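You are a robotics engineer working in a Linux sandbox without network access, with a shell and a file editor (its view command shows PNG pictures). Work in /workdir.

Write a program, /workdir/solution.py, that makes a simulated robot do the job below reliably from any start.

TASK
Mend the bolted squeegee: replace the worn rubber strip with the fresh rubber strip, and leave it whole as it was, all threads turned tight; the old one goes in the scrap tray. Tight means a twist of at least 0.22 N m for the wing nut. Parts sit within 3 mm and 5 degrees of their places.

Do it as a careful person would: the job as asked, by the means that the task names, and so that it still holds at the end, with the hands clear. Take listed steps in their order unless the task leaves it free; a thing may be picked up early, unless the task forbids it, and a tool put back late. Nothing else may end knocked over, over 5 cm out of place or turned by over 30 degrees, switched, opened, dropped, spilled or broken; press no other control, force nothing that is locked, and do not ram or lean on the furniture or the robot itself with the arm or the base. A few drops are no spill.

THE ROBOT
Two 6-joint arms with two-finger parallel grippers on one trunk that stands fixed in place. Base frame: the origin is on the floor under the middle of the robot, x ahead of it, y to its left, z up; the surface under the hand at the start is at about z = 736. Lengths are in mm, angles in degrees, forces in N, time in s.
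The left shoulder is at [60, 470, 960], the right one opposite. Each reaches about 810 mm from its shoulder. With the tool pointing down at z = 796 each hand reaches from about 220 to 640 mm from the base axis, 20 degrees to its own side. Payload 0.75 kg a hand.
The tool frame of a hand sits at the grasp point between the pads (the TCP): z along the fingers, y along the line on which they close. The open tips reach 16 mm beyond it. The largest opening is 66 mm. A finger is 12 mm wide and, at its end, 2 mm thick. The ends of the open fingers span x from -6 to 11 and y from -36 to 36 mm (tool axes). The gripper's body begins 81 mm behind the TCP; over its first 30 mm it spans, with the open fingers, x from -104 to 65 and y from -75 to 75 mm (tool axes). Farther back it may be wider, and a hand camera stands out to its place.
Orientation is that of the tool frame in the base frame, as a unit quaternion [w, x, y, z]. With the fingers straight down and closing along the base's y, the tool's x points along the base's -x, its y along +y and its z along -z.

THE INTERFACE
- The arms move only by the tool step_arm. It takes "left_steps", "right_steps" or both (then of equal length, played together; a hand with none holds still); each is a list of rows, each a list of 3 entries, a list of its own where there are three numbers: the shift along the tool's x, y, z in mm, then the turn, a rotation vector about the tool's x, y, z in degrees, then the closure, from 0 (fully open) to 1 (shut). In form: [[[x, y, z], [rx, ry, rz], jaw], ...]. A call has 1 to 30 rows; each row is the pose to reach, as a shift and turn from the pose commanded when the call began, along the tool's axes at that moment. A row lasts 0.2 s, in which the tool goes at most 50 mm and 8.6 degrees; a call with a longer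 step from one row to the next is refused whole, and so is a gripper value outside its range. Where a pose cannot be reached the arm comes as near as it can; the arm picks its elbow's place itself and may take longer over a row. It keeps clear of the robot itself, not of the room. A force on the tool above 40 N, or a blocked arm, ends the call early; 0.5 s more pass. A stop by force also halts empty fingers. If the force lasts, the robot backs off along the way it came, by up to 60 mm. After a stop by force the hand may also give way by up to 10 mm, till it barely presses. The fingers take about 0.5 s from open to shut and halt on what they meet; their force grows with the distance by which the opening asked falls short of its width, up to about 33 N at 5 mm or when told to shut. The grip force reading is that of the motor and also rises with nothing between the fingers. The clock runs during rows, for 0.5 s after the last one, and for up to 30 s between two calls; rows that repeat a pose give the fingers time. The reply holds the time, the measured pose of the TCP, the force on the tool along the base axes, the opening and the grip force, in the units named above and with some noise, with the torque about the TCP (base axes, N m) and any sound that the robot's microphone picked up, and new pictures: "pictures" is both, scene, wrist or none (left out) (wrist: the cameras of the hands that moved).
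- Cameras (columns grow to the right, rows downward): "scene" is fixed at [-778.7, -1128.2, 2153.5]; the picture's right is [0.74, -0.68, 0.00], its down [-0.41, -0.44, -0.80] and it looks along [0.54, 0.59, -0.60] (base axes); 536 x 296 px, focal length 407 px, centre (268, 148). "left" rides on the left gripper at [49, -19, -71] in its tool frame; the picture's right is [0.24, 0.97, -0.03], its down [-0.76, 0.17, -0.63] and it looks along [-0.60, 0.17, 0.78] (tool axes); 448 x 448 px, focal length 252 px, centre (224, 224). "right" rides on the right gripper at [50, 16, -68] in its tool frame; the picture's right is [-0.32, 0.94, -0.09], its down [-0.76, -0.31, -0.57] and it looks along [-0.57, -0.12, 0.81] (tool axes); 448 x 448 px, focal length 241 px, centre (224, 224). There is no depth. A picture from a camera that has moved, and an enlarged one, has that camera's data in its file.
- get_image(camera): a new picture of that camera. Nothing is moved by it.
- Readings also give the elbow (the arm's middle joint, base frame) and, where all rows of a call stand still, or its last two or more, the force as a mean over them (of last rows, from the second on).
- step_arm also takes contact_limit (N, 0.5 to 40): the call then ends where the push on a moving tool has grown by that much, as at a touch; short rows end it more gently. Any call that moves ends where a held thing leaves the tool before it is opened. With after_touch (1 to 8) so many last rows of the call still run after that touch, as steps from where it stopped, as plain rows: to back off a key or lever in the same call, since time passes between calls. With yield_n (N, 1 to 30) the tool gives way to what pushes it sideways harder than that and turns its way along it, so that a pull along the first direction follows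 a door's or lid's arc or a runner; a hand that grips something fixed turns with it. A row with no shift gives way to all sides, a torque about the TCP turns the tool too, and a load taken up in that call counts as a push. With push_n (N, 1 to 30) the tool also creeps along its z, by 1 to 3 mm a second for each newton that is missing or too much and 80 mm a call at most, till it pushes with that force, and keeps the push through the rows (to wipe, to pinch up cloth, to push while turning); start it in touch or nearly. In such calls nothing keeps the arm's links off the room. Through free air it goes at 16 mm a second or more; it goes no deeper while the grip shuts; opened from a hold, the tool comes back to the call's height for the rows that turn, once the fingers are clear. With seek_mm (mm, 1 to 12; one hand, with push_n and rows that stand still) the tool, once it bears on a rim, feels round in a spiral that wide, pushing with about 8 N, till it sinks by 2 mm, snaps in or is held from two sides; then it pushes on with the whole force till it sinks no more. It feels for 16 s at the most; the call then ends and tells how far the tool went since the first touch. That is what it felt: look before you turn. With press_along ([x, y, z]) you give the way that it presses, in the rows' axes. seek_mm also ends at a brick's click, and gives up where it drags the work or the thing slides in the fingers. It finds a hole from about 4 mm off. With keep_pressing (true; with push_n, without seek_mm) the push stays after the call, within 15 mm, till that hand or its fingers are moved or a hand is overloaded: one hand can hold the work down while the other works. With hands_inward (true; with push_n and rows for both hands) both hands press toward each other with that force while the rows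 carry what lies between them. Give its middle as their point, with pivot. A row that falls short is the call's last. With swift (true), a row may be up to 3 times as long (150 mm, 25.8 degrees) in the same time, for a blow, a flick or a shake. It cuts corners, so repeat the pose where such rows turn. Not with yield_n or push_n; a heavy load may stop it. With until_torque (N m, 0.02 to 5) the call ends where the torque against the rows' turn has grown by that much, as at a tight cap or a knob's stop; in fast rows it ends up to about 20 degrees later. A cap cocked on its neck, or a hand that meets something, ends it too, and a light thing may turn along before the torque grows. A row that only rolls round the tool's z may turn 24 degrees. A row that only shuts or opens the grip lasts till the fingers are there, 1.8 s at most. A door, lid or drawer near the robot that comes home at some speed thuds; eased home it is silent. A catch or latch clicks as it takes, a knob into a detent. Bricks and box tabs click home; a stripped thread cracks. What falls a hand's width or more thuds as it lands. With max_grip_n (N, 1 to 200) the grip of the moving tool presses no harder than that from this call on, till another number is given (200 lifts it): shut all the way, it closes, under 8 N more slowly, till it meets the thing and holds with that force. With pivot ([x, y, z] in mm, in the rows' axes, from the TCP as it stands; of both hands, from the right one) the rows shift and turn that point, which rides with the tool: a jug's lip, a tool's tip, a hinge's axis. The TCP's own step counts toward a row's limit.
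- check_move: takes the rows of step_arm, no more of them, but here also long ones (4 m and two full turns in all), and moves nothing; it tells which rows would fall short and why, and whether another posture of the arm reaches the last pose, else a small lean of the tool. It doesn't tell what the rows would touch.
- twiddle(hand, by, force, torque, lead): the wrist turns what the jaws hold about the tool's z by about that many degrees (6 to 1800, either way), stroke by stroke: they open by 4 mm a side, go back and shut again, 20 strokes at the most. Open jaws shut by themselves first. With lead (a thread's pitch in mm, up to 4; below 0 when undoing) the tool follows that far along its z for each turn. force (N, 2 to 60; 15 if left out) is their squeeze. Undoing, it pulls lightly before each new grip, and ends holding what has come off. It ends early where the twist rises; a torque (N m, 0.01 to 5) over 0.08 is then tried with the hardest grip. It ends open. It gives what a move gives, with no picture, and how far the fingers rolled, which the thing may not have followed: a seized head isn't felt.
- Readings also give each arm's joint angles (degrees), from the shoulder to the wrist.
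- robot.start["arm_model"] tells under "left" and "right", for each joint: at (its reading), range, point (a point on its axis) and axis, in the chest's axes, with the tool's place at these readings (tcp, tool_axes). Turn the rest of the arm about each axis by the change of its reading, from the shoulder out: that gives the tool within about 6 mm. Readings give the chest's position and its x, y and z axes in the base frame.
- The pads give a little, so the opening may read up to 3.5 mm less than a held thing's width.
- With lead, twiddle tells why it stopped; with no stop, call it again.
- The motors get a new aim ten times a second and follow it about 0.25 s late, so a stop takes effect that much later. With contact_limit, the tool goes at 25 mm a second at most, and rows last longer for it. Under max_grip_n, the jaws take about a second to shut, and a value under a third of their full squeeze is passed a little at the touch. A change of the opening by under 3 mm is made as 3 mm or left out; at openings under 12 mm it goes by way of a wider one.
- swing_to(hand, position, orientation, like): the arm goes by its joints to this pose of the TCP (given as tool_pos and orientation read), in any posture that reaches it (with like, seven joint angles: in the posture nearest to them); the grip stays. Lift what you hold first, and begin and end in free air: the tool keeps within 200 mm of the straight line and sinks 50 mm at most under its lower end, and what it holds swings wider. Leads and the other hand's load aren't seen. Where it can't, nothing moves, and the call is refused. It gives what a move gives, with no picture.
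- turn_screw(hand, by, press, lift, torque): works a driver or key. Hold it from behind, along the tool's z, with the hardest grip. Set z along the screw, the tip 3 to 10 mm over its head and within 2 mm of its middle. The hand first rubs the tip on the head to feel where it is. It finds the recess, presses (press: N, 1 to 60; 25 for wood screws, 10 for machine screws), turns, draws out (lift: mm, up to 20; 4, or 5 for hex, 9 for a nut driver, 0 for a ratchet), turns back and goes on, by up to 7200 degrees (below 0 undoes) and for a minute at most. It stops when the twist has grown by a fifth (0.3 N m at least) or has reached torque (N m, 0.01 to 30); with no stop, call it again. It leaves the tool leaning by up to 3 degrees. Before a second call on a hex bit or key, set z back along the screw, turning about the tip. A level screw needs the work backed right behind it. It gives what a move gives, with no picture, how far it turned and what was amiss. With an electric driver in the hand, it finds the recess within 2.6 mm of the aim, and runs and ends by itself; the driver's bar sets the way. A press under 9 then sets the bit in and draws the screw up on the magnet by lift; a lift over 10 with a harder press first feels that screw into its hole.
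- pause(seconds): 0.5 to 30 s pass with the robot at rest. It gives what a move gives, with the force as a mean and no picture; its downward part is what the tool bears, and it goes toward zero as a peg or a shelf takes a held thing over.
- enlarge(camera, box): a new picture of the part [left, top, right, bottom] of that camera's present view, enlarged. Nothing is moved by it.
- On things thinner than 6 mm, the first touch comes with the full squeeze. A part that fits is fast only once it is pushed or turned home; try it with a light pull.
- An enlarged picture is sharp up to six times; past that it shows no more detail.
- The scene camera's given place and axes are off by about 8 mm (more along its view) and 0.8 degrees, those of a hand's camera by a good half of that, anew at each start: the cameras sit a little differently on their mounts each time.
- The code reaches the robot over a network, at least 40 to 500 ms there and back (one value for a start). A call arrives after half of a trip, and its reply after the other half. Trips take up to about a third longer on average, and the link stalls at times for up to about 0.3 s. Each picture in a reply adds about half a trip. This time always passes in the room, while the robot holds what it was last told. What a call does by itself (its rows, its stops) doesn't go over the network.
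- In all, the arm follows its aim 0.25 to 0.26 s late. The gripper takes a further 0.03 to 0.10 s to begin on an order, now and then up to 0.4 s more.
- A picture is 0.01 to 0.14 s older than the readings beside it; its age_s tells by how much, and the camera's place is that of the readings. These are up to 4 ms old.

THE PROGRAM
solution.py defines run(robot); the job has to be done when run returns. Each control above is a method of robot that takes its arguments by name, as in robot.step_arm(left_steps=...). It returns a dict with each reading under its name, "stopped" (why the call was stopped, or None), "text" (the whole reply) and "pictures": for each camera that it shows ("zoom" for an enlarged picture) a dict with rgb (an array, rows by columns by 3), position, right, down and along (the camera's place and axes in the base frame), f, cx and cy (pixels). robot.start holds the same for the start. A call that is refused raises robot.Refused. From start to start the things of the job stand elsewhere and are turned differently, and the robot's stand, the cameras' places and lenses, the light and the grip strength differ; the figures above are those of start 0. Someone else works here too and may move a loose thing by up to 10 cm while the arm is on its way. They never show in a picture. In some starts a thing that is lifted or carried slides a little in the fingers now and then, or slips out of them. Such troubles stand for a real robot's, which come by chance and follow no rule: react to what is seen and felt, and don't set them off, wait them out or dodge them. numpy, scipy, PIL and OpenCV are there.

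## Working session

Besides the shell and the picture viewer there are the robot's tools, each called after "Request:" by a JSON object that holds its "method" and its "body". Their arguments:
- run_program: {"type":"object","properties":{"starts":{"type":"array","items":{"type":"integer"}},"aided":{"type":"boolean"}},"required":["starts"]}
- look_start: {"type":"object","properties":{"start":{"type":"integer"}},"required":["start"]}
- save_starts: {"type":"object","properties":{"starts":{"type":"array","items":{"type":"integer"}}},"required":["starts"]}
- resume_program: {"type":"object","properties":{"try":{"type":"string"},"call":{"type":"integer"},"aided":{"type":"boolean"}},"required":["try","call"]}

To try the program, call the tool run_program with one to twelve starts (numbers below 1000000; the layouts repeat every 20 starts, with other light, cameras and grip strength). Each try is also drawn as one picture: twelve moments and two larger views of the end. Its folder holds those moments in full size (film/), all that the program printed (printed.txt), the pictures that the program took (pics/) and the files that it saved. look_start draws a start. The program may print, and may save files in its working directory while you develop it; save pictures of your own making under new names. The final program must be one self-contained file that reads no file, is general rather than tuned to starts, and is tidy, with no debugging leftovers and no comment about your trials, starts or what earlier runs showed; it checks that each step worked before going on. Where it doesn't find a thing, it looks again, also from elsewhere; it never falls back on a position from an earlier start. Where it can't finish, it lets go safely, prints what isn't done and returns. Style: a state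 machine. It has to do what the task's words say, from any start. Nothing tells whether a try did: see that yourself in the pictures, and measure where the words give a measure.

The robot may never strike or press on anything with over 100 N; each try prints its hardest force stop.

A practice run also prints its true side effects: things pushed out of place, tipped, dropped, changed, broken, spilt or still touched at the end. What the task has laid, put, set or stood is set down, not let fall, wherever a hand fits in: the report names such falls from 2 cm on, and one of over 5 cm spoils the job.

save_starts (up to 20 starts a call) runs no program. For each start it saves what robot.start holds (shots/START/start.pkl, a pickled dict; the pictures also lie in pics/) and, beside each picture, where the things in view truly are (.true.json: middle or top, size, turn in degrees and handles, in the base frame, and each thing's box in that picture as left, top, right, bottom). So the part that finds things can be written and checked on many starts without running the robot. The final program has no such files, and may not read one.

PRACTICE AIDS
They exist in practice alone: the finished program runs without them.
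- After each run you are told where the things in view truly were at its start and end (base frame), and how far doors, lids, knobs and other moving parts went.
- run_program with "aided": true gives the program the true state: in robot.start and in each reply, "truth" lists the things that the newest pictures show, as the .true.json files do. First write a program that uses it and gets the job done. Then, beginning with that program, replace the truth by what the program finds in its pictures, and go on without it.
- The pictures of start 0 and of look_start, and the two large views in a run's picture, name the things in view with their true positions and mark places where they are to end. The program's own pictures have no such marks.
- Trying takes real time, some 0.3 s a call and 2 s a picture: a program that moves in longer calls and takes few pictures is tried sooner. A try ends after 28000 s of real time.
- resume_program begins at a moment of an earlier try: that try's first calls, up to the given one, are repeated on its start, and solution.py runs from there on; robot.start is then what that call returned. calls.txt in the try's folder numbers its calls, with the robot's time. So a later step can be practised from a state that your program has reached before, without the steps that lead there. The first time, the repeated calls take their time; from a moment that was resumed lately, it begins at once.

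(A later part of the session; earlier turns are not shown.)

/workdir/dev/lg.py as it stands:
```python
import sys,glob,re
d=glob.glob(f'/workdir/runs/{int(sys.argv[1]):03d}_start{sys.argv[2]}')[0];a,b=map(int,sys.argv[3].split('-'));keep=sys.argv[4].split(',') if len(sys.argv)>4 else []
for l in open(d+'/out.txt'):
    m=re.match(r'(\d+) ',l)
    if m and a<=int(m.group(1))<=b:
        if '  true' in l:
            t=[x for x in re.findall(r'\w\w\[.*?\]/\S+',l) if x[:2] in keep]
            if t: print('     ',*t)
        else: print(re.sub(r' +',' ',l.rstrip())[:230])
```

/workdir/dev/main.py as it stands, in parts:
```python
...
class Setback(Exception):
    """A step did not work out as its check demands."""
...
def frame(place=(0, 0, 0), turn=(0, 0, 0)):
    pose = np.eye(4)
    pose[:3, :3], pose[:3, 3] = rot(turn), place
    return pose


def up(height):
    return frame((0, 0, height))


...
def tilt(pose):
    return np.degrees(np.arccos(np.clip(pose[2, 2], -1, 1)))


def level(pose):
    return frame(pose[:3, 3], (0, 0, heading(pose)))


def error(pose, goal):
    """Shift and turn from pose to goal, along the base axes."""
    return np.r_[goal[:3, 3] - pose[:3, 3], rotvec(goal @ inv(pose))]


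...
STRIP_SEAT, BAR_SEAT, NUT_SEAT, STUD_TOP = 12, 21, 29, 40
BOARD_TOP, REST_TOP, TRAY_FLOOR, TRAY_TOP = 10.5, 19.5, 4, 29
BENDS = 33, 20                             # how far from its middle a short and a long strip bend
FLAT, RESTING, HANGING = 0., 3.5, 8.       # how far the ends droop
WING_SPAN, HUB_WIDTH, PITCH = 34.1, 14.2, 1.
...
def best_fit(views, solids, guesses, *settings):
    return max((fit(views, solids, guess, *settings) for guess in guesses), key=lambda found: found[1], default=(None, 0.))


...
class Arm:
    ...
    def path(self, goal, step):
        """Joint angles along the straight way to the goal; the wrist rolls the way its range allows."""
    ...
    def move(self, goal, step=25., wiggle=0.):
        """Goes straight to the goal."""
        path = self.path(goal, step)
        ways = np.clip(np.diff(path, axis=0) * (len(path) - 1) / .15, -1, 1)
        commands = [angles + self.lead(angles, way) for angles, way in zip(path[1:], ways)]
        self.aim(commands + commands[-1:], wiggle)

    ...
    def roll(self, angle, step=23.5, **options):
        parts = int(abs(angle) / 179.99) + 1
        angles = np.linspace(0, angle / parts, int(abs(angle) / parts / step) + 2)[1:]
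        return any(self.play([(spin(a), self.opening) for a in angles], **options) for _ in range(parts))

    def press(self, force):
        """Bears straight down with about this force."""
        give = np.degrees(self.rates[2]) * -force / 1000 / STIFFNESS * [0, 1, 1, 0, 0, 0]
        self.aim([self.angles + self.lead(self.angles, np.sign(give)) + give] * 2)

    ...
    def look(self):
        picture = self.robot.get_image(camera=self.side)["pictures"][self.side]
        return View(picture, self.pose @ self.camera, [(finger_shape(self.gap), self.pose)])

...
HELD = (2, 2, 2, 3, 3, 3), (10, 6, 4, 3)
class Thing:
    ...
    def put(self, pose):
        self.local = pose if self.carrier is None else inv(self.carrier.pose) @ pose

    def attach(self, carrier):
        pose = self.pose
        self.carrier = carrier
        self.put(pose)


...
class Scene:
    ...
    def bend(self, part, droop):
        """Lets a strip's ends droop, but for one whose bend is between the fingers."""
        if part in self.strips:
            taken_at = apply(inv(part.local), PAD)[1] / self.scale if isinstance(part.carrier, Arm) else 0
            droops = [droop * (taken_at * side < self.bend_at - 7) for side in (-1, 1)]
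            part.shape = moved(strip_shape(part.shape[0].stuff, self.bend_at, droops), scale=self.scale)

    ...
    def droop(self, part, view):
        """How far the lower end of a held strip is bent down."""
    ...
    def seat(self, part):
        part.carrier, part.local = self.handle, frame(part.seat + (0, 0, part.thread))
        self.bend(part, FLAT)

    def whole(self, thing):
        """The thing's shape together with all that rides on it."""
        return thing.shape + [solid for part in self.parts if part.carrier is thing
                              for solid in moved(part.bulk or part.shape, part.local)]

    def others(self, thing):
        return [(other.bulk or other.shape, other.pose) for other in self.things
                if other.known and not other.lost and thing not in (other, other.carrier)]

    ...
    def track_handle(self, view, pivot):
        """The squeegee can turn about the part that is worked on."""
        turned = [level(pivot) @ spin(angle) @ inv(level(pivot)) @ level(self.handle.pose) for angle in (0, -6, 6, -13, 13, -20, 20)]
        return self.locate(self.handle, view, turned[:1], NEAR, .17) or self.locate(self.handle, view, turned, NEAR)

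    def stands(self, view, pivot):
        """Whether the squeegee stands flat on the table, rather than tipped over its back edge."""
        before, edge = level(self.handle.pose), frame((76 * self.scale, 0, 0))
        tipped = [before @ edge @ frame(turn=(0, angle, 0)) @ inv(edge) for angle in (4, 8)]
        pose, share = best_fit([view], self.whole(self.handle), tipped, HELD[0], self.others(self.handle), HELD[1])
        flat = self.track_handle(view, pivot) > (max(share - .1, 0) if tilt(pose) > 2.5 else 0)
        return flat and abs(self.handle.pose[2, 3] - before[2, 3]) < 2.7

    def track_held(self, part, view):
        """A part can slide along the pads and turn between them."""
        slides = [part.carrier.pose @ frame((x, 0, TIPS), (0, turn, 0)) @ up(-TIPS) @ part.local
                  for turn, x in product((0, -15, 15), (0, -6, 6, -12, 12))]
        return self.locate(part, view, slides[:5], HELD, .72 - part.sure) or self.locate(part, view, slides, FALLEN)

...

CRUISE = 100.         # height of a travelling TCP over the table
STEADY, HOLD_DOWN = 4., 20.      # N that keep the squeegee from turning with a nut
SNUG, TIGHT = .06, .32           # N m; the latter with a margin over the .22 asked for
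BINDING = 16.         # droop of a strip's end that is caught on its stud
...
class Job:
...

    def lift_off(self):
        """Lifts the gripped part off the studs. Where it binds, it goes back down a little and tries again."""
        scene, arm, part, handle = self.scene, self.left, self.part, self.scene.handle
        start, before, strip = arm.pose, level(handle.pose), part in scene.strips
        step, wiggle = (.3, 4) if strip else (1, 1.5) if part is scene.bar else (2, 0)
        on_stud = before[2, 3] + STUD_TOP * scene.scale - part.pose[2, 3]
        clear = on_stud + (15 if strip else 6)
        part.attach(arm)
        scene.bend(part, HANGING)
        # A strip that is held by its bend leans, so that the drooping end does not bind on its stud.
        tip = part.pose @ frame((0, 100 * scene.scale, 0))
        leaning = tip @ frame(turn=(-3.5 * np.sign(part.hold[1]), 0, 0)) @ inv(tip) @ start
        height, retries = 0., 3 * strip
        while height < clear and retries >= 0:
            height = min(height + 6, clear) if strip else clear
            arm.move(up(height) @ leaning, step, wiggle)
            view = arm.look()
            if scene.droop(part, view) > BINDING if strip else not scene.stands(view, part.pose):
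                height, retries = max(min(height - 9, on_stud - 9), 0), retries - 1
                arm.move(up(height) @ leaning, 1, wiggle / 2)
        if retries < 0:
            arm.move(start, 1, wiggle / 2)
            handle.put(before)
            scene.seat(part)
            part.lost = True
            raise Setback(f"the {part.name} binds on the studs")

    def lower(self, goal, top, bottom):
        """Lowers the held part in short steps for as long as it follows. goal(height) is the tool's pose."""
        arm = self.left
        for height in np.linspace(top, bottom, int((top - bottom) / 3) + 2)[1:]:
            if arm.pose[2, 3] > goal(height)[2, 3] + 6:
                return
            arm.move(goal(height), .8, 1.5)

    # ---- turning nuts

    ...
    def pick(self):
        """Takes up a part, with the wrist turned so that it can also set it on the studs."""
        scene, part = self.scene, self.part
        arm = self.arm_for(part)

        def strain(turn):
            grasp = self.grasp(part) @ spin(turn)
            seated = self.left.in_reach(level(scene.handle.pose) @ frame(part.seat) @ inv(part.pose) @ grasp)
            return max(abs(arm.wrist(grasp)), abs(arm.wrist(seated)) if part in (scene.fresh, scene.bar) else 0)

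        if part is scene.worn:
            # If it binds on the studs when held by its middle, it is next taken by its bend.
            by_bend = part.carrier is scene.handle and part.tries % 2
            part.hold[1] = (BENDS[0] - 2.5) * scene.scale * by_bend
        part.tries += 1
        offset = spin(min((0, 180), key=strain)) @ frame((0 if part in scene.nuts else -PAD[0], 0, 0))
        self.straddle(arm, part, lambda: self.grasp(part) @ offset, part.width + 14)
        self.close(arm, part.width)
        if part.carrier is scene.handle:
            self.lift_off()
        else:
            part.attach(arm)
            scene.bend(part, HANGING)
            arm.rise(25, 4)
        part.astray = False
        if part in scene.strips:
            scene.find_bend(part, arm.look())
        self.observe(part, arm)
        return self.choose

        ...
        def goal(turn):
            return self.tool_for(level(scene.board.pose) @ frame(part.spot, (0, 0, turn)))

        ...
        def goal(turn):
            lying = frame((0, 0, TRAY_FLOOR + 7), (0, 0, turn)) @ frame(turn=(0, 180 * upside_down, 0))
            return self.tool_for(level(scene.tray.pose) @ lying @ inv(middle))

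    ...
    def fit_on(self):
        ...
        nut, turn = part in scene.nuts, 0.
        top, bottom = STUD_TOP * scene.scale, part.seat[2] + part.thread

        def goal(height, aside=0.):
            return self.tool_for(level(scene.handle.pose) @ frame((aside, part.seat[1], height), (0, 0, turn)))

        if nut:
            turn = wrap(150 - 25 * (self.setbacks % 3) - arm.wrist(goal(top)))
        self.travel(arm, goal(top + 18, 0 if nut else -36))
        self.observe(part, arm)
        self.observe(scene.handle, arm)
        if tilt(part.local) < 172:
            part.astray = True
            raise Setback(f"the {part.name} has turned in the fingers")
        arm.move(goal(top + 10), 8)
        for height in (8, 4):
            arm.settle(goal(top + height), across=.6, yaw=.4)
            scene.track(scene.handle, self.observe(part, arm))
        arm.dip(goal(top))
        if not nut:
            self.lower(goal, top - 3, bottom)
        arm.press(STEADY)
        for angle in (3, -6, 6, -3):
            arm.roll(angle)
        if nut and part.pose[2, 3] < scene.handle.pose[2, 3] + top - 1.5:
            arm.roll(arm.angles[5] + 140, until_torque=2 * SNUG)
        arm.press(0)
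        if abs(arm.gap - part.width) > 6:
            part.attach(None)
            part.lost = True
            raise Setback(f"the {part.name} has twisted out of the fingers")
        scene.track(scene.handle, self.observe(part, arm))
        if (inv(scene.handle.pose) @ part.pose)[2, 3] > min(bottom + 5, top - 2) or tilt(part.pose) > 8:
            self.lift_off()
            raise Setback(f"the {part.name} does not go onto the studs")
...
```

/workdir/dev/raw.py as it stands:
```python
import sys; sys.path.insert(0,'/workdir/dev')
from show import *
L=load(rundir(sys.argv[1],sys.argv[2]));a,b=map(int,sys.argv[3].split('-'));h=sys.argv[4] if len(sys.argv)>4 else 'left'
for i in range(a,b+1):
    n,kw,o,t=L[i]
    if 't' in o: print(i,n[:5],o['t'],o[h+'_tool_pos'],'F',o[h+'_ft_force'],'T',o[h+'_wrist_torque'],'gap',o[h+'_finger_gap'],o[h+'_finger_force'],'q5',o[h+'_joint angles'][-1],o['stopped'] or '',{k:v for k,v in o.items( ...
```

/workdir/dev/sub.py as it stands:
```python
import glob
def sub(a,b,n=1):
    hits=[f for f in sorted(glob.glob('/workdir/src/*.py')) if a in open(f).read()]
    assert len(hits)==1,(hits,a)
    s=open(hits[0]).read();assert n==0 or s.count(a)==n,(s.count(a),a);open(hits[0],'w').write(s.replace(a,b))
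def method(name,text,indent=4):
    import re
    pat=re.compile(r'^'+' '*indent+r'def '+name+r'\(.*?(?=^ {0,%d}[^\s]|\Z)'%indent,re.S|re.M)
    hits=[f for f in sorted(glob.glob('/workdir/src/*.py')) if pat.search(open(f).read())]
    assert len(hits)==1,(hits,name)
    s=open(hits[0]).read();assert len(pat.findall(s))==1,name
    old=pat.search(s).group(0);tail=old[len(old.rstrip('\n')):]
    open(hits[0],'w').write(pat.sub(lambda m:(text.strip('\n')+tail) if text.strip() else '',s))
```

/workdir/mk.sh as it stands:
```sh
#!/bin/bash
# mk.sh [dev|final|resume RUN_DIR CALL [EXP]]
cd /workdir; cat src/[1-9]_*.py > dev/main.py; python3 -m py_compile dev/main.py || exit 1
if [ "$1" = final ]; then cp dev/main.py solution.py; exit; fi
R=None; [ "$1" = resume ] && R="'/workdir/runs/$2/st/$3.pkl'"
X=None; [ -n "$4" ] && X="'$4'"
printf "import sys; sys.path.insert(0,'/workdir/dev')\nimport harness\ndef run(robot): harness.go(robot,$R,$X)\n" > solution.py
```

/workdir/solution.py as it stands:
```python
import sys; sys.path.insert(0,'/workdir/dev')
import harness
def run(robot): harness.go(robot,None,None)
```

```bash
cd /workdir && cat > dev/p1.py <<'EOF'
import sys; sys.path.insert(0,'/workdir/dev')
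from sub import *
sub('''            # If it binds on the studs when held by its middle, it is next taken by its bend.
            by_bend = part.carrier is scene.handle and part.tries % 2
''','''            # A short strip comes off the studs best when held by its bend, a long one by its middle.
            by_bend = part.carrier is scene.handle and (part.tries + (scene.scale < SHORT)) % 2
''')
sub('''BENDS = 33, 20                             # how far from its middle a short and a long strip bend
''','''SHORT = .97                                # scale under which a strip counts as short
BENDS = 33, 20                             # how far from its middle a short and a long strip bend
''')
method('lift_off','''
    def lift_off(self):
        """Lifts the gripped part off the studs. Where it binds, it goes back down a little and tries again."""
        scene, arm, part, handle = self.scene, self.left, self.part, self.scene.handle
        start, before, strip = arm.pose, level(handle.pose), part in scene.strips
        step, wiggle = (.3, 4) if strip else (1, 1.5) if part is scene.bar else (2, 0)
        on_stud = before[2, 3] + STUD_TOP * scene.scale - part.pose[2, 3]
        clear = on_stud + (15 if strip else 6)
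        part.attach(arm)
        scene.bend(part, HANGING)
        # A strip that is held by its bend leans, so that the drooping end does not bind on its stud.
        tip = part.pose @ frame((0, 100 * scene.scale, 0))
        leaning = tip @ frame(turn=(-3.5 * np.sign(part.hold[1]), 0, 0)) @ inv(tip) @ start
        height, retries = 0., 3 * strip
        while retries >= 0:
            height = min(height + 6, clear) if strip else clear
            arm.move(up(height) @ leaning, step, wiggle)
            view = arm.look()
            free = scene.stands(view, part.pose) and not (strip and scene.droop(part, view) > BINDING)
            if free and strip and height == clear:
                # The strip hides most of the squeegee, so the last look is from aside.
                arm.move(frame(ASIDE * before[:3, 0]) @ arm.pose, 5)
                free = scene.stands(arm.look(), handle.pose)
                if not free:
                    arm.move(up(height) @ leaning, 5)
            if not free:
                height, retries = max(min(height - 9, on_stud - 9), 0), retries - 1
                arm.move(up(height) @ leaning, 1, wiggle / 2)
            elif height == clear:
                return
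        arm.move(start, 1, wiggle / 2)
        handle.put(before)
        scene.seat(part)
        part.lost = True
        raise Setback(f"the {part.name} binds on the studs")
''')
method('lower','''
    def work_in(self):
        """Bears on the held part and rocks it, so that it finds the studs."""
        self.left.press(STEADY)
        for angle in (2, -4, 4, -2):
            self.left.roll(angle)

    def lower(self, goal):
        """Lowers the held part down the studs in short steps. Tells whether the tool got to the goal."""
        arm, stalls = self.left, 0
        while stalls < 3:
            height = arm.pose[2, 3] - goal[2, 3]
            if height < 1.5 + stalls:
                return True
            arm.move(up(max(height - 4, -.5)) @ goal, .8, 1.5)
            if arm.pose[2, 3] - goal[2, 3] > height - .7:
                stalls += 1
                self.work_in()
        return False
''')
sub('''        if not nut:
            self.lower(goal, top - 3, bottom)
        arm.press(STEADY)
        for angle in (3, -6, 6, -3):
            arm.roll(angle)
        if nut and part.pose[2, 3] < scene.handle.pose[2, 3] + top - 1.5:
            arm.roll(arm.angles[5] + 140, until_torque=2 * SNUG)
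''','''        if nut:
            self.work_in()
            if part.pose[2, 3] < scene.handle.pose[2, 3] + top - 1.5:
                arm.roll(arm.angles[5] + 140, until_torque=2 * SNUG)
        elif self.lower(goal(bottom)):
            arm.press(STEADY)
            scene.bend(part, FLAT)
''')
sub("goal(top + 18, 0 if nut else -36)","goal(top + 18, 0 if nut else ASIDE)")
sub('''CRUISE = 100.         # height of a travelling TCP over the table
''','''CRUISE = 100.         # height of a travelling TCP over the table
ASIDE = -36.          # shift along the squeegee's x at which a held part leaves it in view
''')
method('stands','''
    def stands(self, view, pivot):
        """Whether the squeegee still stands flat on the table, rather than lifted, dragged or tipped over its back edge."""
        before, edge = level(self.handle.pose), frame((76 * self.scale, 0, 0))
        tipped = [before @ edge @ frame(turn=(0, angle, 0)) @ inv(edge) for angle in (4, 8, 12)]
        pose, share = best_fit([view], self.whole(self.handle), tipped, HELD[0], self.others(self.handle), HELD[1])
        flat = self.track_handle(view, pivot) > (max(share - .1, 0) if tilt(pose) > 2.5 else 0)
        shift = error(before, self.handle.pose)
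        if flat and abs(shift[2]) < 2.7 and norm(shift[:2]) < 15:
            return True
        self.handle.put(before)
        return False
''')
EOF
python3 dev/p1.py && ./mk.sh dev && rm -rf runs/028_* && df -h /workdir | tail -1
```

```text
/dev/vda        252G  4.1G   78G   5% /
```

Request:
{"method": "run_program", "body": {"starts": [34,26,22,23,27,29,21,24], "aided": true}}

```text
start 34: the program ran to its end; ended at 1718 s after 1247 calls; force stops 0; side effects: none; picture: runs/037_start34/film.png
truly, at the start (base frame, mm): bolted squeegee middle [352.0, 179.0, 751.0], turned -82.0 degrees; fresh rubber strip middle [237.0, 462.0, 753.0], turned -84.0 degrees; clamp bar middle [324.0, 175.0, 755.0], turned -82.0 degrees; wing nut middle [315.0, 240.0, 771.0], turned -87.0 degrees; wing nut middle [324.0, 175.0, 769.0], turned 62.0 degrees; wing nut middle [334.0, 110.0, 769.0], turned -82.0 degrees; worn rubber strip middle [313.0, 174.0, 747.0], turned -82.0 degrees; scrap top [352.0, -89.0, 736.0], turned -89.0 degrees; scrap tray middle [352.0, -89.0, 746.0], turned -89.0 degrees; squeegee parts board middle [335.0, 472.0, 741.0], turned -84.0 degrees; leaflet middle [643.0, 261.0, 865.0], turned -84.0 degrees
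truly, at the end (base frame, mm): bolted squeegee middle [342.0, 195.0, 751.0], turned -117.0 degrees; fresh rubber strip middle [307.0, 213.0, 747.0], turned -117.0 degrees; clamp bar middle [317.0, 208.0, 755.0], turned -117.0 degrees; wing nut middle [346.0, 266.0, 769.0], turned 95.0 degrees; wing nut middle [316.0, 208.0, 769.0], turned 112.0 degrees; wing nut middle [287.0, 149.0, 769.0], turned 93.0 degrees; worn rubber strip middle [351.0, -90.0, 740.0], turned 91.0 degrees; scrap top [351.0, -89.0, 736.0], turned -89.0 degrees; squeegee parts board middle [335.0, 472.0, 741.0], turned -84.0 degrees; scrap tray middle [351.0, -89.0, 746.0], turned -89.0 degrees; leaflet middle [643.0, 261.0, 865.0], turned -84.0 degrees
1181 screw_on: wing nut is not where it was; Done: the fresh strip is clamped, the wing nuts are tight an

start 26: the program ran to its end; ended at 2055 s after 1225 calls; force stops 0; side effects: none; picture: runs/037_start26/film.png
truly, at the start (base frame, mm): bolted squeegee middle [411.0, 94.0, 750.0], turned -143.0 degrees; fresh rubber strip middle [405.0, 332.0, 752.0], turned -93.0 degrees; clamp bar middle [394.0, 116.0, 755.0], turned -143.0 degrees; wing nut middle [446.0, 155.0, 770.0], turned 104.0 degrees; wing nut middle [394.0, 116.0, 769.0], turned -64.0 degrees; wing nut middle [342.0, 77.0, 768.0], turned -143.0 degrees; worn rubber strip middle [387.0, 125.0, 747.0], turned -143.0 degrees; scrap top [443.0, -277.0, 735.0], turned -105.0 degrees; squeegee parts board middle [502.0, 327.0, 741.0], turned -93.0 degrees; scrap tray middle [443.0, -277.0, 746.0], turned -105.0 degrees
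truly, at the end (base frame, mm): bolted squeegee middle [386.0, 90.0, 750.0], turned 173.0 degrees; fresh rubber strip middle [390.0, 129.0, 747.0], turned 173.0 degrees; clamp bar middle [389.0, 118.0, 755.0], turned 173.0 degrees; wing nut middle [454.0, 110.0, 768.0], turned 35.0 degrees; wing nut middle [389.0, 117.0, 768.0], turned -81.0 degrees; wing nut middle [324.0, 125.0, 768.0], turned 80.0 degrees; worn rubber strip middle [437.0, -282.0, 739.0], turned -105.0 degrees; scrap top [441.0, -275.0, 735.0], turned -105.0 degrees; scrap tray middle [441.0, -275.0, 746.0], turned -105.0 degrees; squeegee parts board middle [502.0, 327.0, 741.0], turned -93.0 degrees
848 screw_on: wing nut does not get tight; 1185 screw_on: wing nut is not where it was; Done: the fresh strip is clamped, the wing nuts are tight an

start 22: the program ran to its end; ended at 1345 s after 836 calls; force stops 0; side effects: none; picture: runs/037_start22/film.png
truly, at the start (base frame, mm): bolted squeegee middle [437.0, 70.0, 758.0], turned -97.0 degrees; fresh rubber strip middle [394.0, 345.0, 760.0], turned -94.0 degrees; clamp bar middle [406.0, 74.0, 763.0], turned -97.0 degrees; wing nut middle [416.0, 144.0, 778.0], turned 90.0 degrees; wing nut middle [407.0, 74.0, 778.0], turned 153.0 degrees; wing nut middle [398.0, 4.0, 778.0], turned 94.0 degrees; worn rubber strip middle [394.0, 76.0, 754.0], turned -97.0 degrees; scrap top [429.0, -253.0, 741.0], turned -100.0 degrees; squeegee parts board middle [500.0, 338.0, 747.0], turned -94.0 degrees; scrap tray middle [429.0, -253.0, 752.0], turned -100.0 degrees
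truly, at the end (base frame, mm): bolted squeegee middle [371.0, 129.0, 784.0], turned 0.0 degrees; fresh rubber strip middle [371.0, 145.0, 826.0], turned -4.0 degrees; clamp bar middle [469.0, 343.0, 761.0], turned -94.0 degrees; wing nut middle [575.0, 415.0, 759.0], turned -96.0 degrees; wing nut middle [569.0, 334.0, 759.0], turned 85.0 degrees; wing nut middle [563.0, 254.0, 759.0], turned 85.0 degrees; worn rubber strip middle [428.0, -254.0, 746.0], turned 80.0 degrees; scrap top [429.0, -253.0, 741.0], turned -100.0 degrees; scrap tray middle [429.0, -253.0, 752.0], turned -100.0 degrees; squeegee parts board middle [500.0, 341.0, 747.0], turned -95.0 degrees
156 unscrew: wing nut binds on the studs; 197 unscrew: wing nut binds on the studs; 748 fit_on: fresh strip binds on the studs; Not done: the wing nut is not fast in its place.

start 23: the program ran to its end; ended at 1634 s after 1021 calls; force stops 0; side effects: none; picture: runs/037_start23/film.png
truly, at the start (base frame, mm): bolted squeegee middle [376.0, 126.0, 754.0], turned -67.0 degrees; fresh rubber strip middle [364.0, 425.0, 756.0], turned -88.0 degrees; clamp bar middle [350.0, 115.0, 759.0], turned -67.0 degrees; wing nut middle [324.0, 175.0, 772.0], turned -67.0 degrees; wing nut middle [350.0, 115.0, 773.0], turned 48.0 degrees; wing nut middle [376.0, 54.0, 772.0], turned -67.0 degrees; worn rubber strip middle [339.0, 110.0, 751.0], turned -67.0 degrees; scrap top [445.0, -141.0, 739.0], turned -99.0 degrees; scrap tray middle [445.0, -141.0, 750.0], turned -99.0 degrees; squeegee parts board middle [463.0, 430.0, 745.0], turned -88.0 degrees
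truly, at the end (base frame, mm): bolted squeegee middle [365.0, 127.0, 754.0], turned -67.0 degrees; fresh rubber strip middle [329.0, 112.0, 751.0], turned -68.0 degrees; clamp bar middle [339.0, 115.0, 759.0], turned -68.0 degrees; wing nut middle [314.0, 177.0, 772.0], turned -44.0 degrees; wing nut middle [528.0, 432.0, 756.0], turned -87.0 degrees; wing nut middle [532.0, 357.0, 756.0], turned -87.0 degrees; worn rubber strip middle [444.0, -146.0, 744.0], turned 81.0 degrees; scrap top [452.0, -140.0, 739.0], turned -99.0 degrees; squeegee parts board middle [463.0, 430.0, 745.0], turned -88.0 degrees; scrap tray middle [452.0, -140.0, 750.0], turned -99.0 degrees
550 pick: worn strip binds on the studs; 594 pick: worn strip binds on the studs; 952 screw_on: wing nut does not get tight; 981 screw_on: wing nut does not get tight; 1013 screw_on: wing nut is not where it was; Not done: the wing nut is not fast in its place.

start 27: the program ran to its end; ended at 1771 s after 1197 calls; force stops 0; side effects: none; picture: runs/037_start27/film.png
truly, at the start (base frame, mm): bolted squeegee middle [350.0, 106.0, 766.0], turned -101.0 degrees; fresh rubber strip middle [365.0, 429.0, 768.0], turned -92.0 degrees; clamp bar middle [319.0, 112.0, 772.0], turned -101.0 degrees; wing nut middle [332.0, 184.0, 787.0], turned -101.0 degrees; wing nut middle [319.0, 112.0, 788.0], turned 38.0 degrees; wing nut middle [306.0, 40.0, 787.0], turned -101.0 degrees; worn rubber strip middle [307.0, 114.0, 763.0], turned -101.0 degrees; scrap top [507.0, -186.0, 749.0], turned -90.0 degrees; squeegee parts board middle [474.0, 426.0, 756.0], turned -92.0 degrees; scrap tray middle [507.0, -186.0, 760.0], turned -90.0 degrees; leaflet middle [743.0, 168.0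, 878.0], turned -91.0 degrees
truly, at the end (base frame, mm): bolted squeegee middle [340.0, 130.0, 766.0], turned -109.0 degrees; fresh rubber strip middle [298.0, 144.0, 763.0], turned -109.0 degrees; clamp bar middle [310.0, 140.0, 772.0], turned -109.0 degrees; wing nut middle [334.0, 209.0, 787.0], turned -60.0 degrees; wing nut middle [310.0, 140.0, 787.0], turned -65.0 degrees; wing nut middle [286.0, 71.0, 787.0], turned -68.0 degrees; worn rubber strip middle [502.0, -185.0, 754.0], turned 89.0 degrees; scrap top [504.0, -186.0, 749.0], turned -90.0 degrees; squeegee parts board middle [474.0, 426.0, 756.0], turned -92.0 degrees; scrap tray middle [504.0, -186.0, 760.0], turned -90.0 degrees
664 pick: wing nut is not where it was; 828 screw_on: wing nut does not get tight; Done: the fresh strip is clamped, the wing nuts are tight an

start 29: the program ran to its end; ended at 1831 s after 1234 calls; force stops 0; side effects: none; picture: runs/037_start29/film.png
truly, at the start (base frame, mm): bolted squeegee middle [362.0, 126.0, 760.0], turned -86.0 degrees; fresh rubber strip middle [278.0, 435.0, 762.0], turned -84.0 degrees; clamp bar middle [333.0, 124.0, 765.0], turned -86.0 degrees; wing nut middle [328.0, 193.0, 779.0], turned -86.0 degrees; wing nut middle [333.0, 124.0, 782.0], turned -27.0 degrees; wing nut middle [337.0, 55.0, 781.0], turned -28.0 degrees; worn rubber strip middle [321.0, 123.0, 757.0], turned -86.0 degrees; scrap top [464.0, -153.0, 744.0], turned -80.0 degrees; squeegee parts board middle [381.0, 446.0, 750.0], turned -84.0 degrees; leaflet middle [691.0, 219.0, 873.0], turned -85.0 degrees; scrap tray middle [464.0, -153.0, 754.0], turned -80.0 degrees
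truly, at the end (base frame, mm): bolted squeegee middle [327.0, 167.0, 760.0], turned -103.0 degrees; fresh rubber strip middle [286.0, 177.0, 757.0], turned -103.0 degrees; clamp bar middle [298.0, 174.0, 765.0], turned -103.0 degrees; wing nut middle [313.0, 241.0, 779.0], turned -140.0 degrees; wing nut middle [298.0, 174.0, 779.0], turned -162.0 degrees; wing nut middle [282.0, 106.0, 779.0], turned -155.0 degrees; worn rubber strip middle [461.0, -152.0, 749.0], turned 99.0 degrees; scrap top [461.0, -153.0, 744.0], turned -80.0 degrees; squeegee parts board middle [381.0, 446.0, 750.0], turned -84.0 degrees; scrap tray middle [461.0, -153.0, 754.0], turned -80.0 degrees
832 screw_on: wing nut does not get tight; Done: the fresh strip is clamped, the wing nuts are tight an

start 21: the program ran to its end; ended at 2297 s after 1470 calls; force stops 0; side effects: none; picture: runs/037_start21/film.png
truly, at the start (base frame, mm): bolted squeegee middle [430.0, 34.0, 751.0], turned -126.0 degrees; fresh rubber strip middle [395.0, 336.0, 753.0], turned -94.0 degrees; clamp bar middle [405.0, 53.0, 756.0], turned -126.0 degrees; wing nut middle [448.0, 112.0, 772.0], turned 67.0 degrees; wing nut middle [405.0, 53.0, 772.0], turned -126.0 degrees; wing nut middle [361.0, -7.0, 772.0], turned -7.0 degrees; worn rubber strip middle [394.0, 60.0, 747.0], turned -126.0 degrees; scrap top [469.0, -267.0, 734.0], turned -84.0 degrees; squeegee parts board middle [505.0, 328.0, 741.0], turned -94.0 degrees; scrap tray middle [469.0, -267.0, 745.0], turned -84.0 degrees
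truly, at the end (base frame, mm): bolted squeegee middle [410.0, 49.0, 751.0], turned -117.0 degrees; fresh rubber strip middle [371.0, 69.0, 747.0], turned -117.0 degrees; clamp bar middle [382.0, 63.0, 756.0], turned -117.0 degrees; wing nut middle [382.0, 63.0, 771.0], turned 143.0 degrees; wing nut middle [632.0, 258.0, 753.0], turned -103.0 degrees; worn rubber strip middle [470.0, -264.0, 739.0], turned 96.0 degrees; scrap top [472.0, -265.0, 734.0], turned -85.0 degrees; squeegee parts board middle [507.0, 340.0, 741.0], turned -92.0 degrees; scrap tray middle [472.0, -265.0, 745.0], turned -85.0 degrees
342 unscrew: wing nut binds on the studs; 958 screw_on: wing nut does not get tight; 1167 pick: wing nut is not where it was; 1458 draw_near: left hand cannot reach its goal; 1462 draw_near: left hand cannot reach its goal; Not done: the wing nut is not fast in its place.

start 24: the program ran to its end; ended at 1948 s after 1206 calls; force stops 0; side effects: none; picture: runs/037_start24/film.png
truly, at the start (base frame, mm): bolted squeegee middle [380.0, 146.0, 760.0], turned -84.0 degrees; fresh rubber strip middle [417.0, 387.0, 762.0], turned -93.0 degrees; clamp bar middle [352.0, 143.0, 764.0], turned -84.0 degrees; wing nut middle [345.0, 209.0, 778.0], turned -84.0 degrees; wing nut middle [352.0, 143.0, 778.0], turned 74.0 degrees; wing nut middle [359.0, 77.0, 778.0], turned -84.0 degrees; worn rubber strip middle [341.0, 142.0, 756.0], turned -84.0 degrees; scrap top [459.0, -194.0, 744.0], turned -106.0 degrees; squeegee parts board middle [516.0, 381.0, 750.0], turned -93.0 degrees; scrap tray middle [459.0, -194.0, 755.0], turned -106.0 degrees; leaflet middle [781.0, 123.0, 873.0], turned -93.0 degrees
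truly, at the end (base frame, mm): bolted squeegee middle [381.0, 150.0, 760.0], turned -115.0 degrees; fresh rubber strip middle [345.0, 168.0, 756.0], turned -115.0 degrees; clamp bar middle [356.0, 162.0, 764.0], turned -115.0 degrees; wing nut middle [384.0, 222.0, 778.0], turned -23.0 degrees; wing nut middle [356.0, 162.0, 778.0], turned 176.0 degrees; wing nut middle [328.0, 102.0, 778.0], turned -35.0 degrees; worn rubber strip middle [457.0, -193.0, 749.0], turned 74.0 degrees; scrap top [459.0, -194.0, 744.0], turned -106.0 degrees; squeegee parts board middle [516.0, 381.0, 750.0], turned -93.0 degrees; scrap tray middle [459.0, -194.0, 755.0], turned -106.0 degrees
551 hand_over: worn strip is not where it was; 1169 screw_on: wing nut is not where it was; Done: the fresh strip is clamped, the wing nuts are tight an
```

```bash
cd /workdir && python3 dev/lg.py 37 23 925-1016 bo | cut -c1-150
```

```text
925 l settle 1 [-0.1 0.4 1.4 -0. 0.1 -0.4]
926 roll -3 q5 40 [310. 171.1 784.6] 43.7
927 l grip 0 30.8
928 press 4.0 [310. 171. 784.5]
930 roll 182 q5 -140 [309.8 171. 784.1] 30.8
931 press 0 [309.9 171. 784.1]
932 l grip 44 43.7
933 roll -179 q5 38 [310.5 169.7 784.1] 43.7
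      bo[364, 123, 754]/-67/0
934 SEE squeegee 0.84 [334.5 110.6 734.1] h 22.0 d [ 0.1 0.2 0. -0.1 -0.1 0. ]
934 SEE wing nut 0.80 [309.5 171.3 761.7] h -12.7 d [-0.3 -0.4 -0.3 0. -0. -2. ] loc [-0.4 65.6 27.8]
935 l settle 1 [ 0.4 0.7 1.5 0. 0.1 -0. ]
936 l grip 0 30.8
937 press 4.0 [309.5 170.7 783.7]
939 roll 180 q5 -19 STOP [309.5 170.6 783.2] 30.8
940 press 0 [309.5 170.7 783.3]
941 l grip 44 43.7
942 roll -57 q5 37 [309. 170.1 783.5] 43.7
      bo[365, 123, 754]/-66/0
943 SEE squeegee 0.85 [335.5 110.7 734.2] h 23.0 d [ 1.3 0.5 0. -0.2 -0.1 1. ]
943 SEE wing nut 0.80 [309.5 170.8 761.5] h -69.3 d [-0.2 -0.6 -0.2 -0. -0. 2.4] loc [-0.4 65.4 27.6]
944 roll -35 q5 73 [308.8 170.6 783.5] 43.7
945 l settle 1 [ 0. -0.2 -0.1 -0.2 1.1 -0.1]
946 l grip 0 12.1
947 press 20.0 [311.2 171.6 783.4]
948 roll 60 q5 16 [309. 172.2 780. ] 12.5
949 press 0 [309.1 172.3 780.2]
950 l grip 44 44.1
951 roll -23 q5 38 [309.5 173. 780.4] 44.1
      bo[362, 125, 754]/-68/0
952 SEE squeegee 0.81 [332.3 112.1 734.3] h 21.4 d [-3.1 2. 0.2 -0.2 -0.1 -1.6]
952 SEE wing nut 0.73 [307.8 173.7 761.4] h -95.1 d [-0.4 0.2 -0.3 0. -0. -4.3] loc [-0.3 66.2 27.3]
952 !!! SETBACK screw_on the wing nut does not get tight
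952 === STATE recover wing nut
953 r grip 53 52.6
954 r move [ 300. -423. 984.8] err [-1.8 -0.9 4.3 0.5 -0.8 -0.6] q5 15
955 l grip 46 47.2
956 l move [310.2 173.4 834.8] err [ 0.5 -0.5 0.8 -0.2 -0.3 -0.1] q5 38
956 === STATE screw_on wing nut
957 l move [307.8 173.7 815.4] err [ 0.2 -0.3 1. -0. -0.2 -0.2] q5 73
      bo[362, 125, 754]/-68/0
958 SEE squeegee 0.88 [332. 112.4 733.3] h 21.7 d [ 0.2 0.1 -1. -0.1 -0.1 0.3]
958 SEE wing nut 0.76 [307.4 173.8 760.3] h -95.7 d [-0.2 0.1 -0.2 0. -0. -0.9] loc [-0.1 66. 27.1]
959 l move [307.4 173.8 804.3] err [ 0.3 -0.4 -0.2 -0. -0.2 -0.3] q5 73
960 l move [307.4 173.8 784.3] err [ 0.3 -0.4 0.2 -0.3 -0.3 0.2] q5 73
      bo[362, 125, 754]/-68/0
961 SEE squeegee 0.88 [331.9 113.2 733.6] h 21.5 d [ 0.1 0.7 0.3 0.1 -0.1 -0.1]
961 SEE wing nut 0.82 [307.7 174.1 760.9] h -94.4 d [ 0.1 -0.3 0.1 -0. 0. 1.4] loc [-0. 65.5 27.2]
962 roll 116 q5 -42 [306.9 175.5 782. ] 44.1
963 l grip 0 30.8
964 press 4.0 [306.8 175.6 781.9]
966 roll 64 q5 -44 STOP [306.7 176.3 781.3] 30.8
967 press 0 [306.6 176.4 781.3]
968 l grip 44 43.7
969 roll -117 q5 72 [306.7 176. 781.3] 43.7
      bo[362, 126, 754]/-66/0
970 SEE squeegee 0.89 [332.1 114.2 733.4] h 22.8 d [ 0.1 1.3 -0.2 0.1 -0.1 1.3]
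970 SEE wing nut 0.76 [306.4 174.5 760.9] h -92.7 d [-0. -0.3 0.3 -0. 0. 0.3] loc [-0.2 65.6 27.5]
971 roll 23 q5 50 [306.5 175.8 781.3] 43.7
974 l settle 3 [0.4 0.2 0.4 0.2 0.5 0.2]
975 l grip 0 12.1
976 press 20.0 [308.1 174.3 782.3]
977 roll 60 q5 -10 [306.2 174.7 779.2] 12.1
978 press 0 [306.1 174.9 779.4]
979 l grip 44 44.1
980 roll -82 q5 72 [306.1 174.2 779.6] 44.1
      bo[352, 125, 754]/-63/0
981 SEE squeegee 0.07 FAIL [333.3 114.9 733.5] h 24.8 d [ 1.3 1.1 0.2 -0. 0. 1.9]
981 SEE squeegee 0.83 [322.9 110.5 733.6] h 26.5 d [-2.7 -1. 0.3 0. 0.1 9.6]
981 SEE wing nut 0.86 [293.5 169. 761.1] h -118.3 d [-0.1 -0.4 -0.1 -0. -0. -9.2] loc [-0.3 65.5 27.5]
981 !!! SETBACK screw_on the wing nut does not get tight
981 === STATE recover wing nut
982 r grip 53 52.6
983 r move [ 300. -423. 984.8] err [-1.2 -0.5 4.1 0.6 -0.9 -0.5] q5 15
984 l grip 46 47.2
985 l move [306.4 174.9 834.8] err [ 0.6 0.4 1.2 0.1 -0.2 0.1] q5 73
985 === STATE screw_on wing nut
986 l move [293.5 169. 834.8] err [ 0.8 -1.4 0.5 -0.3 -0.3 0. ] q5 115
987 l move [293.5 169. 815.1] err [ 0.6 0.1 0.5 -0.1 -0.2 -0.1] q5 115
      bo[352, 125, 754]/-63/0
988 SEE squeegee 0.94 [323.6 109.5 734.3] h 26.7 d [ 0.8 -0.6 0.7 0.2 -0. 0.3]
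988 SEE wing nut 0.79 [293.4 168.2 761.5] h -119.4 d [-0.5 -0. -0.5 0. -0. -1.4] loc [-0.5 66.1 27. ]
989 l move [293.4 168.2 805.5] err [ 0.1 -0.2 0.4 -0.1 -0.1 -0.1] q5 115
990 l move [293.4 168.2 785.5] err [-0.1 1. 0.5 -0.1 -0.1 -0. ] q5 115
      bo[352, 125, 754]/-63/0
991 SEE squeegee 0.89 [324.2 109.4 734.4] h 26.8 d [ 1.1 -0.1 0.1 0.1 -0.2 0. ]
991 SEE wing nut 0.78 [293.9 168.4 761.2] h -117.8 d [-0.5 0.3 -0.2 0. 0. 1.7] loc [-0.3 66.4 26.7]
993 l settle 2 [ 0.1 -0.6 0.2 -0.8 0.1 0.3]
994 l grip 0 30.8
995 press 4.0 [293.5 168.8 784.9]
997 roll 180 q5 114 STOP [293.8 169.2 784.8] 30.8
998 press 0 [293.8 169.2 784.8]
999 l grip 44 43.7
1000 roll -1 q5 115 [293.7 169.4 784.8] 43.7
      bo[352, 125, 754]/-63/0
1001 SEE squeegee 0.89 [323. 109.6 734.5] h 26.2 d [-0.7 -0.1 0. 0.1 -0.2 -0.6]
1001 SEE wing nut 0.77 [293.3 169. 761.1] h -119.0 d [-0.6 0.4 -0.1 -0. -0. -0.6] loc [-0.3 66.5 26.6]
1002 roll 91 q5 25 [293.1 169.1 784.6] 43.7
1004 l settle 2 [-0.3 -0.2 -0.4 -0.5 0.7 -0.1]
1005 l grip 0 12.1
1006 press 20.0 [295.1 168.1 782.3]
1008 roll 60 q5 -17 STOP [292.3 170.5 779.4] 12.5
1009 press 0 [292.3 170.4 779.4]
1010 l grip 44 44.1
1011 roll -132 q5 114 [292. 169.5 780.1] 44.5
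      bo[365, 127, 754]/-67/0
1012 SEE squeegee 0.03 FAIL [321.7 109.6 734.3] h 25.2 d [-0.7 -0.3 -0.2 0. -0. -1. ]
1012 SEE squeegee 0.19 FAIL [312.5 105.3 734.1] h 22.0 d [-3.5 -1.9 -0.4 -0. -0. 1.8]
1013 SEE squeegee 0.03 FAIL [322.1 110.5 734. ] h 29.1 d [-0.2 0.5 -0.5 -0.1 0. 3. ]
1013 SEE squeegee 0.07 FAIL [307.9 104.6 734.6] h 15.1 d [-0.5 -0.3 0.1 0. -0. 2. ]
1013 !!! SETBACK screw_on the wing nut is not where it was
1013 === STATE recover wing nut
1014 r grip 53 52.6
1015 r move [ 300. -423. 984.8] err [-1.3 -0.6 4.1 0.5 -0.9 -0.5] q5 15
1016 l grip 46 44.5
```

```bash
cd /workdir && python3 dev/raw.py 37 23 938-952 | cut -c1-260; python3 dev/raw.py 37 23 974-979 | cut -c1-260;  python3 dev/raw.py 37 23 1005-1010 | cut -c1-260
```

```text
938 step_ 1511.1 [311.5, 170.0, 782.5] F [2.2, -4.4, 0.8] T [0.26, 0.17, -0.13] gap 30.8 32.8 q5 -18.8 stopped in row 5 (left hand): the torque grew by the amount asked; the commanded pose is now the measured one {"left joints allow a turn about the tool's z o
939 swing 1512.0 [311.7, 169.7, 782.5] F [1.5, -3.2, 2.7] T [0.29, 0.33, 0.09] gap 30.8 32.9 q5 -18.6  
940 step_ 1513.1 [311.7, 169.8, 782.6] F [0.3, 0.7, -0.4] T [-0.23, -0.13, -0.01] gap 30.8 32.5 q5 -18.5  {"left joints allow a turn about the tool's z of": [150.0, -190.0]}
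941 step_ 1514.7 [311.6, 169.9, 782.6] F [2.5, -1.9, -0.9] T [0.23, 0.22, -0.01] gap 43.7 0.0 q5 -18.5  {"left joints allow a turn about the tool's z of": [150.0, -190.0]}
942 step_ 1516.0 [311.2, 169.2, 782.8] F [-2.7, 3.5, -1.7] T [-0.14, -0.18, -0.04] gap 43.7 0.1 q5 37.5  {"left joints allow a turn about the tool's z of": [210.0, -130.0]}
944 step_ 1517.8 [311.0, 169.7, 782.8] F [-1.9, 3.1, -1.4] T [-0.17, -0.17, -0.06] gap 43.7 0.1 q5 72.6  {"left joints allow a turn about the tool's z of": [240.0, -100.0]}
945 step_ 1518.9 [313.6, 170.8, 782.9] F [0.4, -1.0, -2.0] T [0.09, 0.04, -0.03] gap 43.7 0.0 q5 73.6  {"left joints allow a turn about the tool's z of": [250.0, -100.0]}
946 step_ 1520.4 [313.6, 170.6, 782.9] F [3.0, -2.5, 0.1] T [0.19, 0.16, 0.01] gap 12.1 32.8 q5 73.5  {"left joints allow a turn about the tool's z of": [250.0, -100.0]}
947 step_ 1521.5 [313.4, 170.7, 782.7] F [10.2, -9.9, 19.7] T [0.21, 0.18, 0.04] gap 12.1 33.2 q5 73.5  {"left joints allow a turn about the tool's z of": [250.0, -100.0]}
948 step_ 1529.3 [311.2, 171.3, 779.3] F [5.2, -10.9, 18.6] T [-0.16, -0.01, 0.42] gap 12.5 33.3 q5 15.8  {"left joints allow a turn about the tool's z of": [190.0, -160.0]}
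949 step_ 1530.4 [311.3, 171.4, 779.5] F [-0.8, 0.3, -0.4] T [-0.23, -0.05, 0.14] gap 12.1 32.9 q5 16.0  {"left joints allow a turn about the tool's z of": [190.0, -160.0]}
950 step_ 1531.9 [311.7, 171.9, 779.7] F [6.1, -8.0, -2.4] T [0.21, 0.17, 0.02] gap 44.1 0.1 q5 15.5  {"left joints allow a turn about the tool's z of": [190.0, -160.0]}
951 step_ 1532.8 [311.7, 172.1, 779.7] F [0.7, -0.5, -1.2] T [-0.15, -0.21, -0.08] gap 44.1 0.0 q5 37.6  {"left joints allow a turn about the tool's z of": [210.0, -130.0]}
974 step_ 1562.2 [310.2, 173.3, 781.8] F [2.6, -3.3, -8.4] T [-0.04, -0.1, -0.04] gap 43.7 0.1 q5 48.9  {"left joints allow a turn about the tool's z of": [220.0, -120.0]}
975 step_ 1563.7 [310.4, 173.4, 781.9] F [6.0, -6.7, -1.4] T [0.19, 0.28, -0.01] gap 12.1 32.8 q5 48.9  {"left joints allow a turn about the tool's z of": [220.0, -120.0]}
976 step_ 1564.8 [310.3, 173.4, 781.6] F [6.4, -7.5, 20.5] T [0.24, 0.07, -0.03] gap 12.1 33.0 q5 48.9  {"left joints allow a turn about the tool's z of": [220.0, -120.0]}
977 step_ 1571.8 [308.4, 173.8, 778.5] F [3.5, -4.6, 18.1] T [-0.34, -0.1, 0.42] gap 12.1 32.9 q5 -9.6  {"left joints allow a turn about the tool's z of": [160.0, -180.0]}
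978 step_ 1572.9 [308.3, 174.0, 778.7] F [2.7, -1.3, 0.7] T [0.24, 0.29, -0.09] gap 12.1 33.1 q5 -9.7  {"left joints allow a turn about the tool's z of": [160.0, -180.0]}
979 step_ 1574.4 [308.8, 174.2, 778.9] F [3.0, -2.1, -0.4] T [0.21, 0.19, -0.06] gap 44.1 0.0 q5 -9.6  {"left joints allow a turn about the tool's z of": [160.0, -180.0]}
1005 step_ 1606.2 [297.6, 166.9, 782.8] F [1.8, -1.5, -0.6] T [0.17, 0.26, 0.01] gap 12.1 32.9 q5 25.8  {"left joints allow a turn about the tool's z of": [200.0, -150.0]}
1006 step_ 1607.3 [297.2, 167.1, 781.6] F [6.3, -8.1, 22.2] T [0.17, 0.33, 0.06] gap 12.1 33.2 q5 26.0  {"left joints allow a turn about the tool's z of": [200.0, -150.0]}
1007 step_ 1614.0 [294.5, 169.5, 778.6] F [2.4, -3.1, 2.9] T [0.06, 0.25, 0.07] gap 12.5 32.5 q5 -17.2 stopped in row 17 (left hand): the torque grew by the amount asked; the commanded pose is now the measured one {"left joints allow a turn about the tool's z 
1008 swing 1614.9 [294.5, 169.5, 778.7] F [-0.3, -1.3, 1.1] T [0.15, 0.26, 0.02] gap 12.5 33.0 q5 -17.0  
1009 step_ 1616.0 [294.5, 169.4, 778.7] F [1.3, -1.8, 0.7] T [0.22, 0.36, 0.13] gap 12.5 32.7 q5 -16.9  {"left joints allow a turn about the tool's z of": [150.0, -190.0]}
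1010 step_ 1617.5 [295.2, 169.7, 779.0] F [1.8, -0.7, -0.6] T [0.26, 0.19, 0.0] gap 44.1 0.2 q5 -16.8  {"left joints allow a turn about the tool's z of": [150.0, -190.0]}
```

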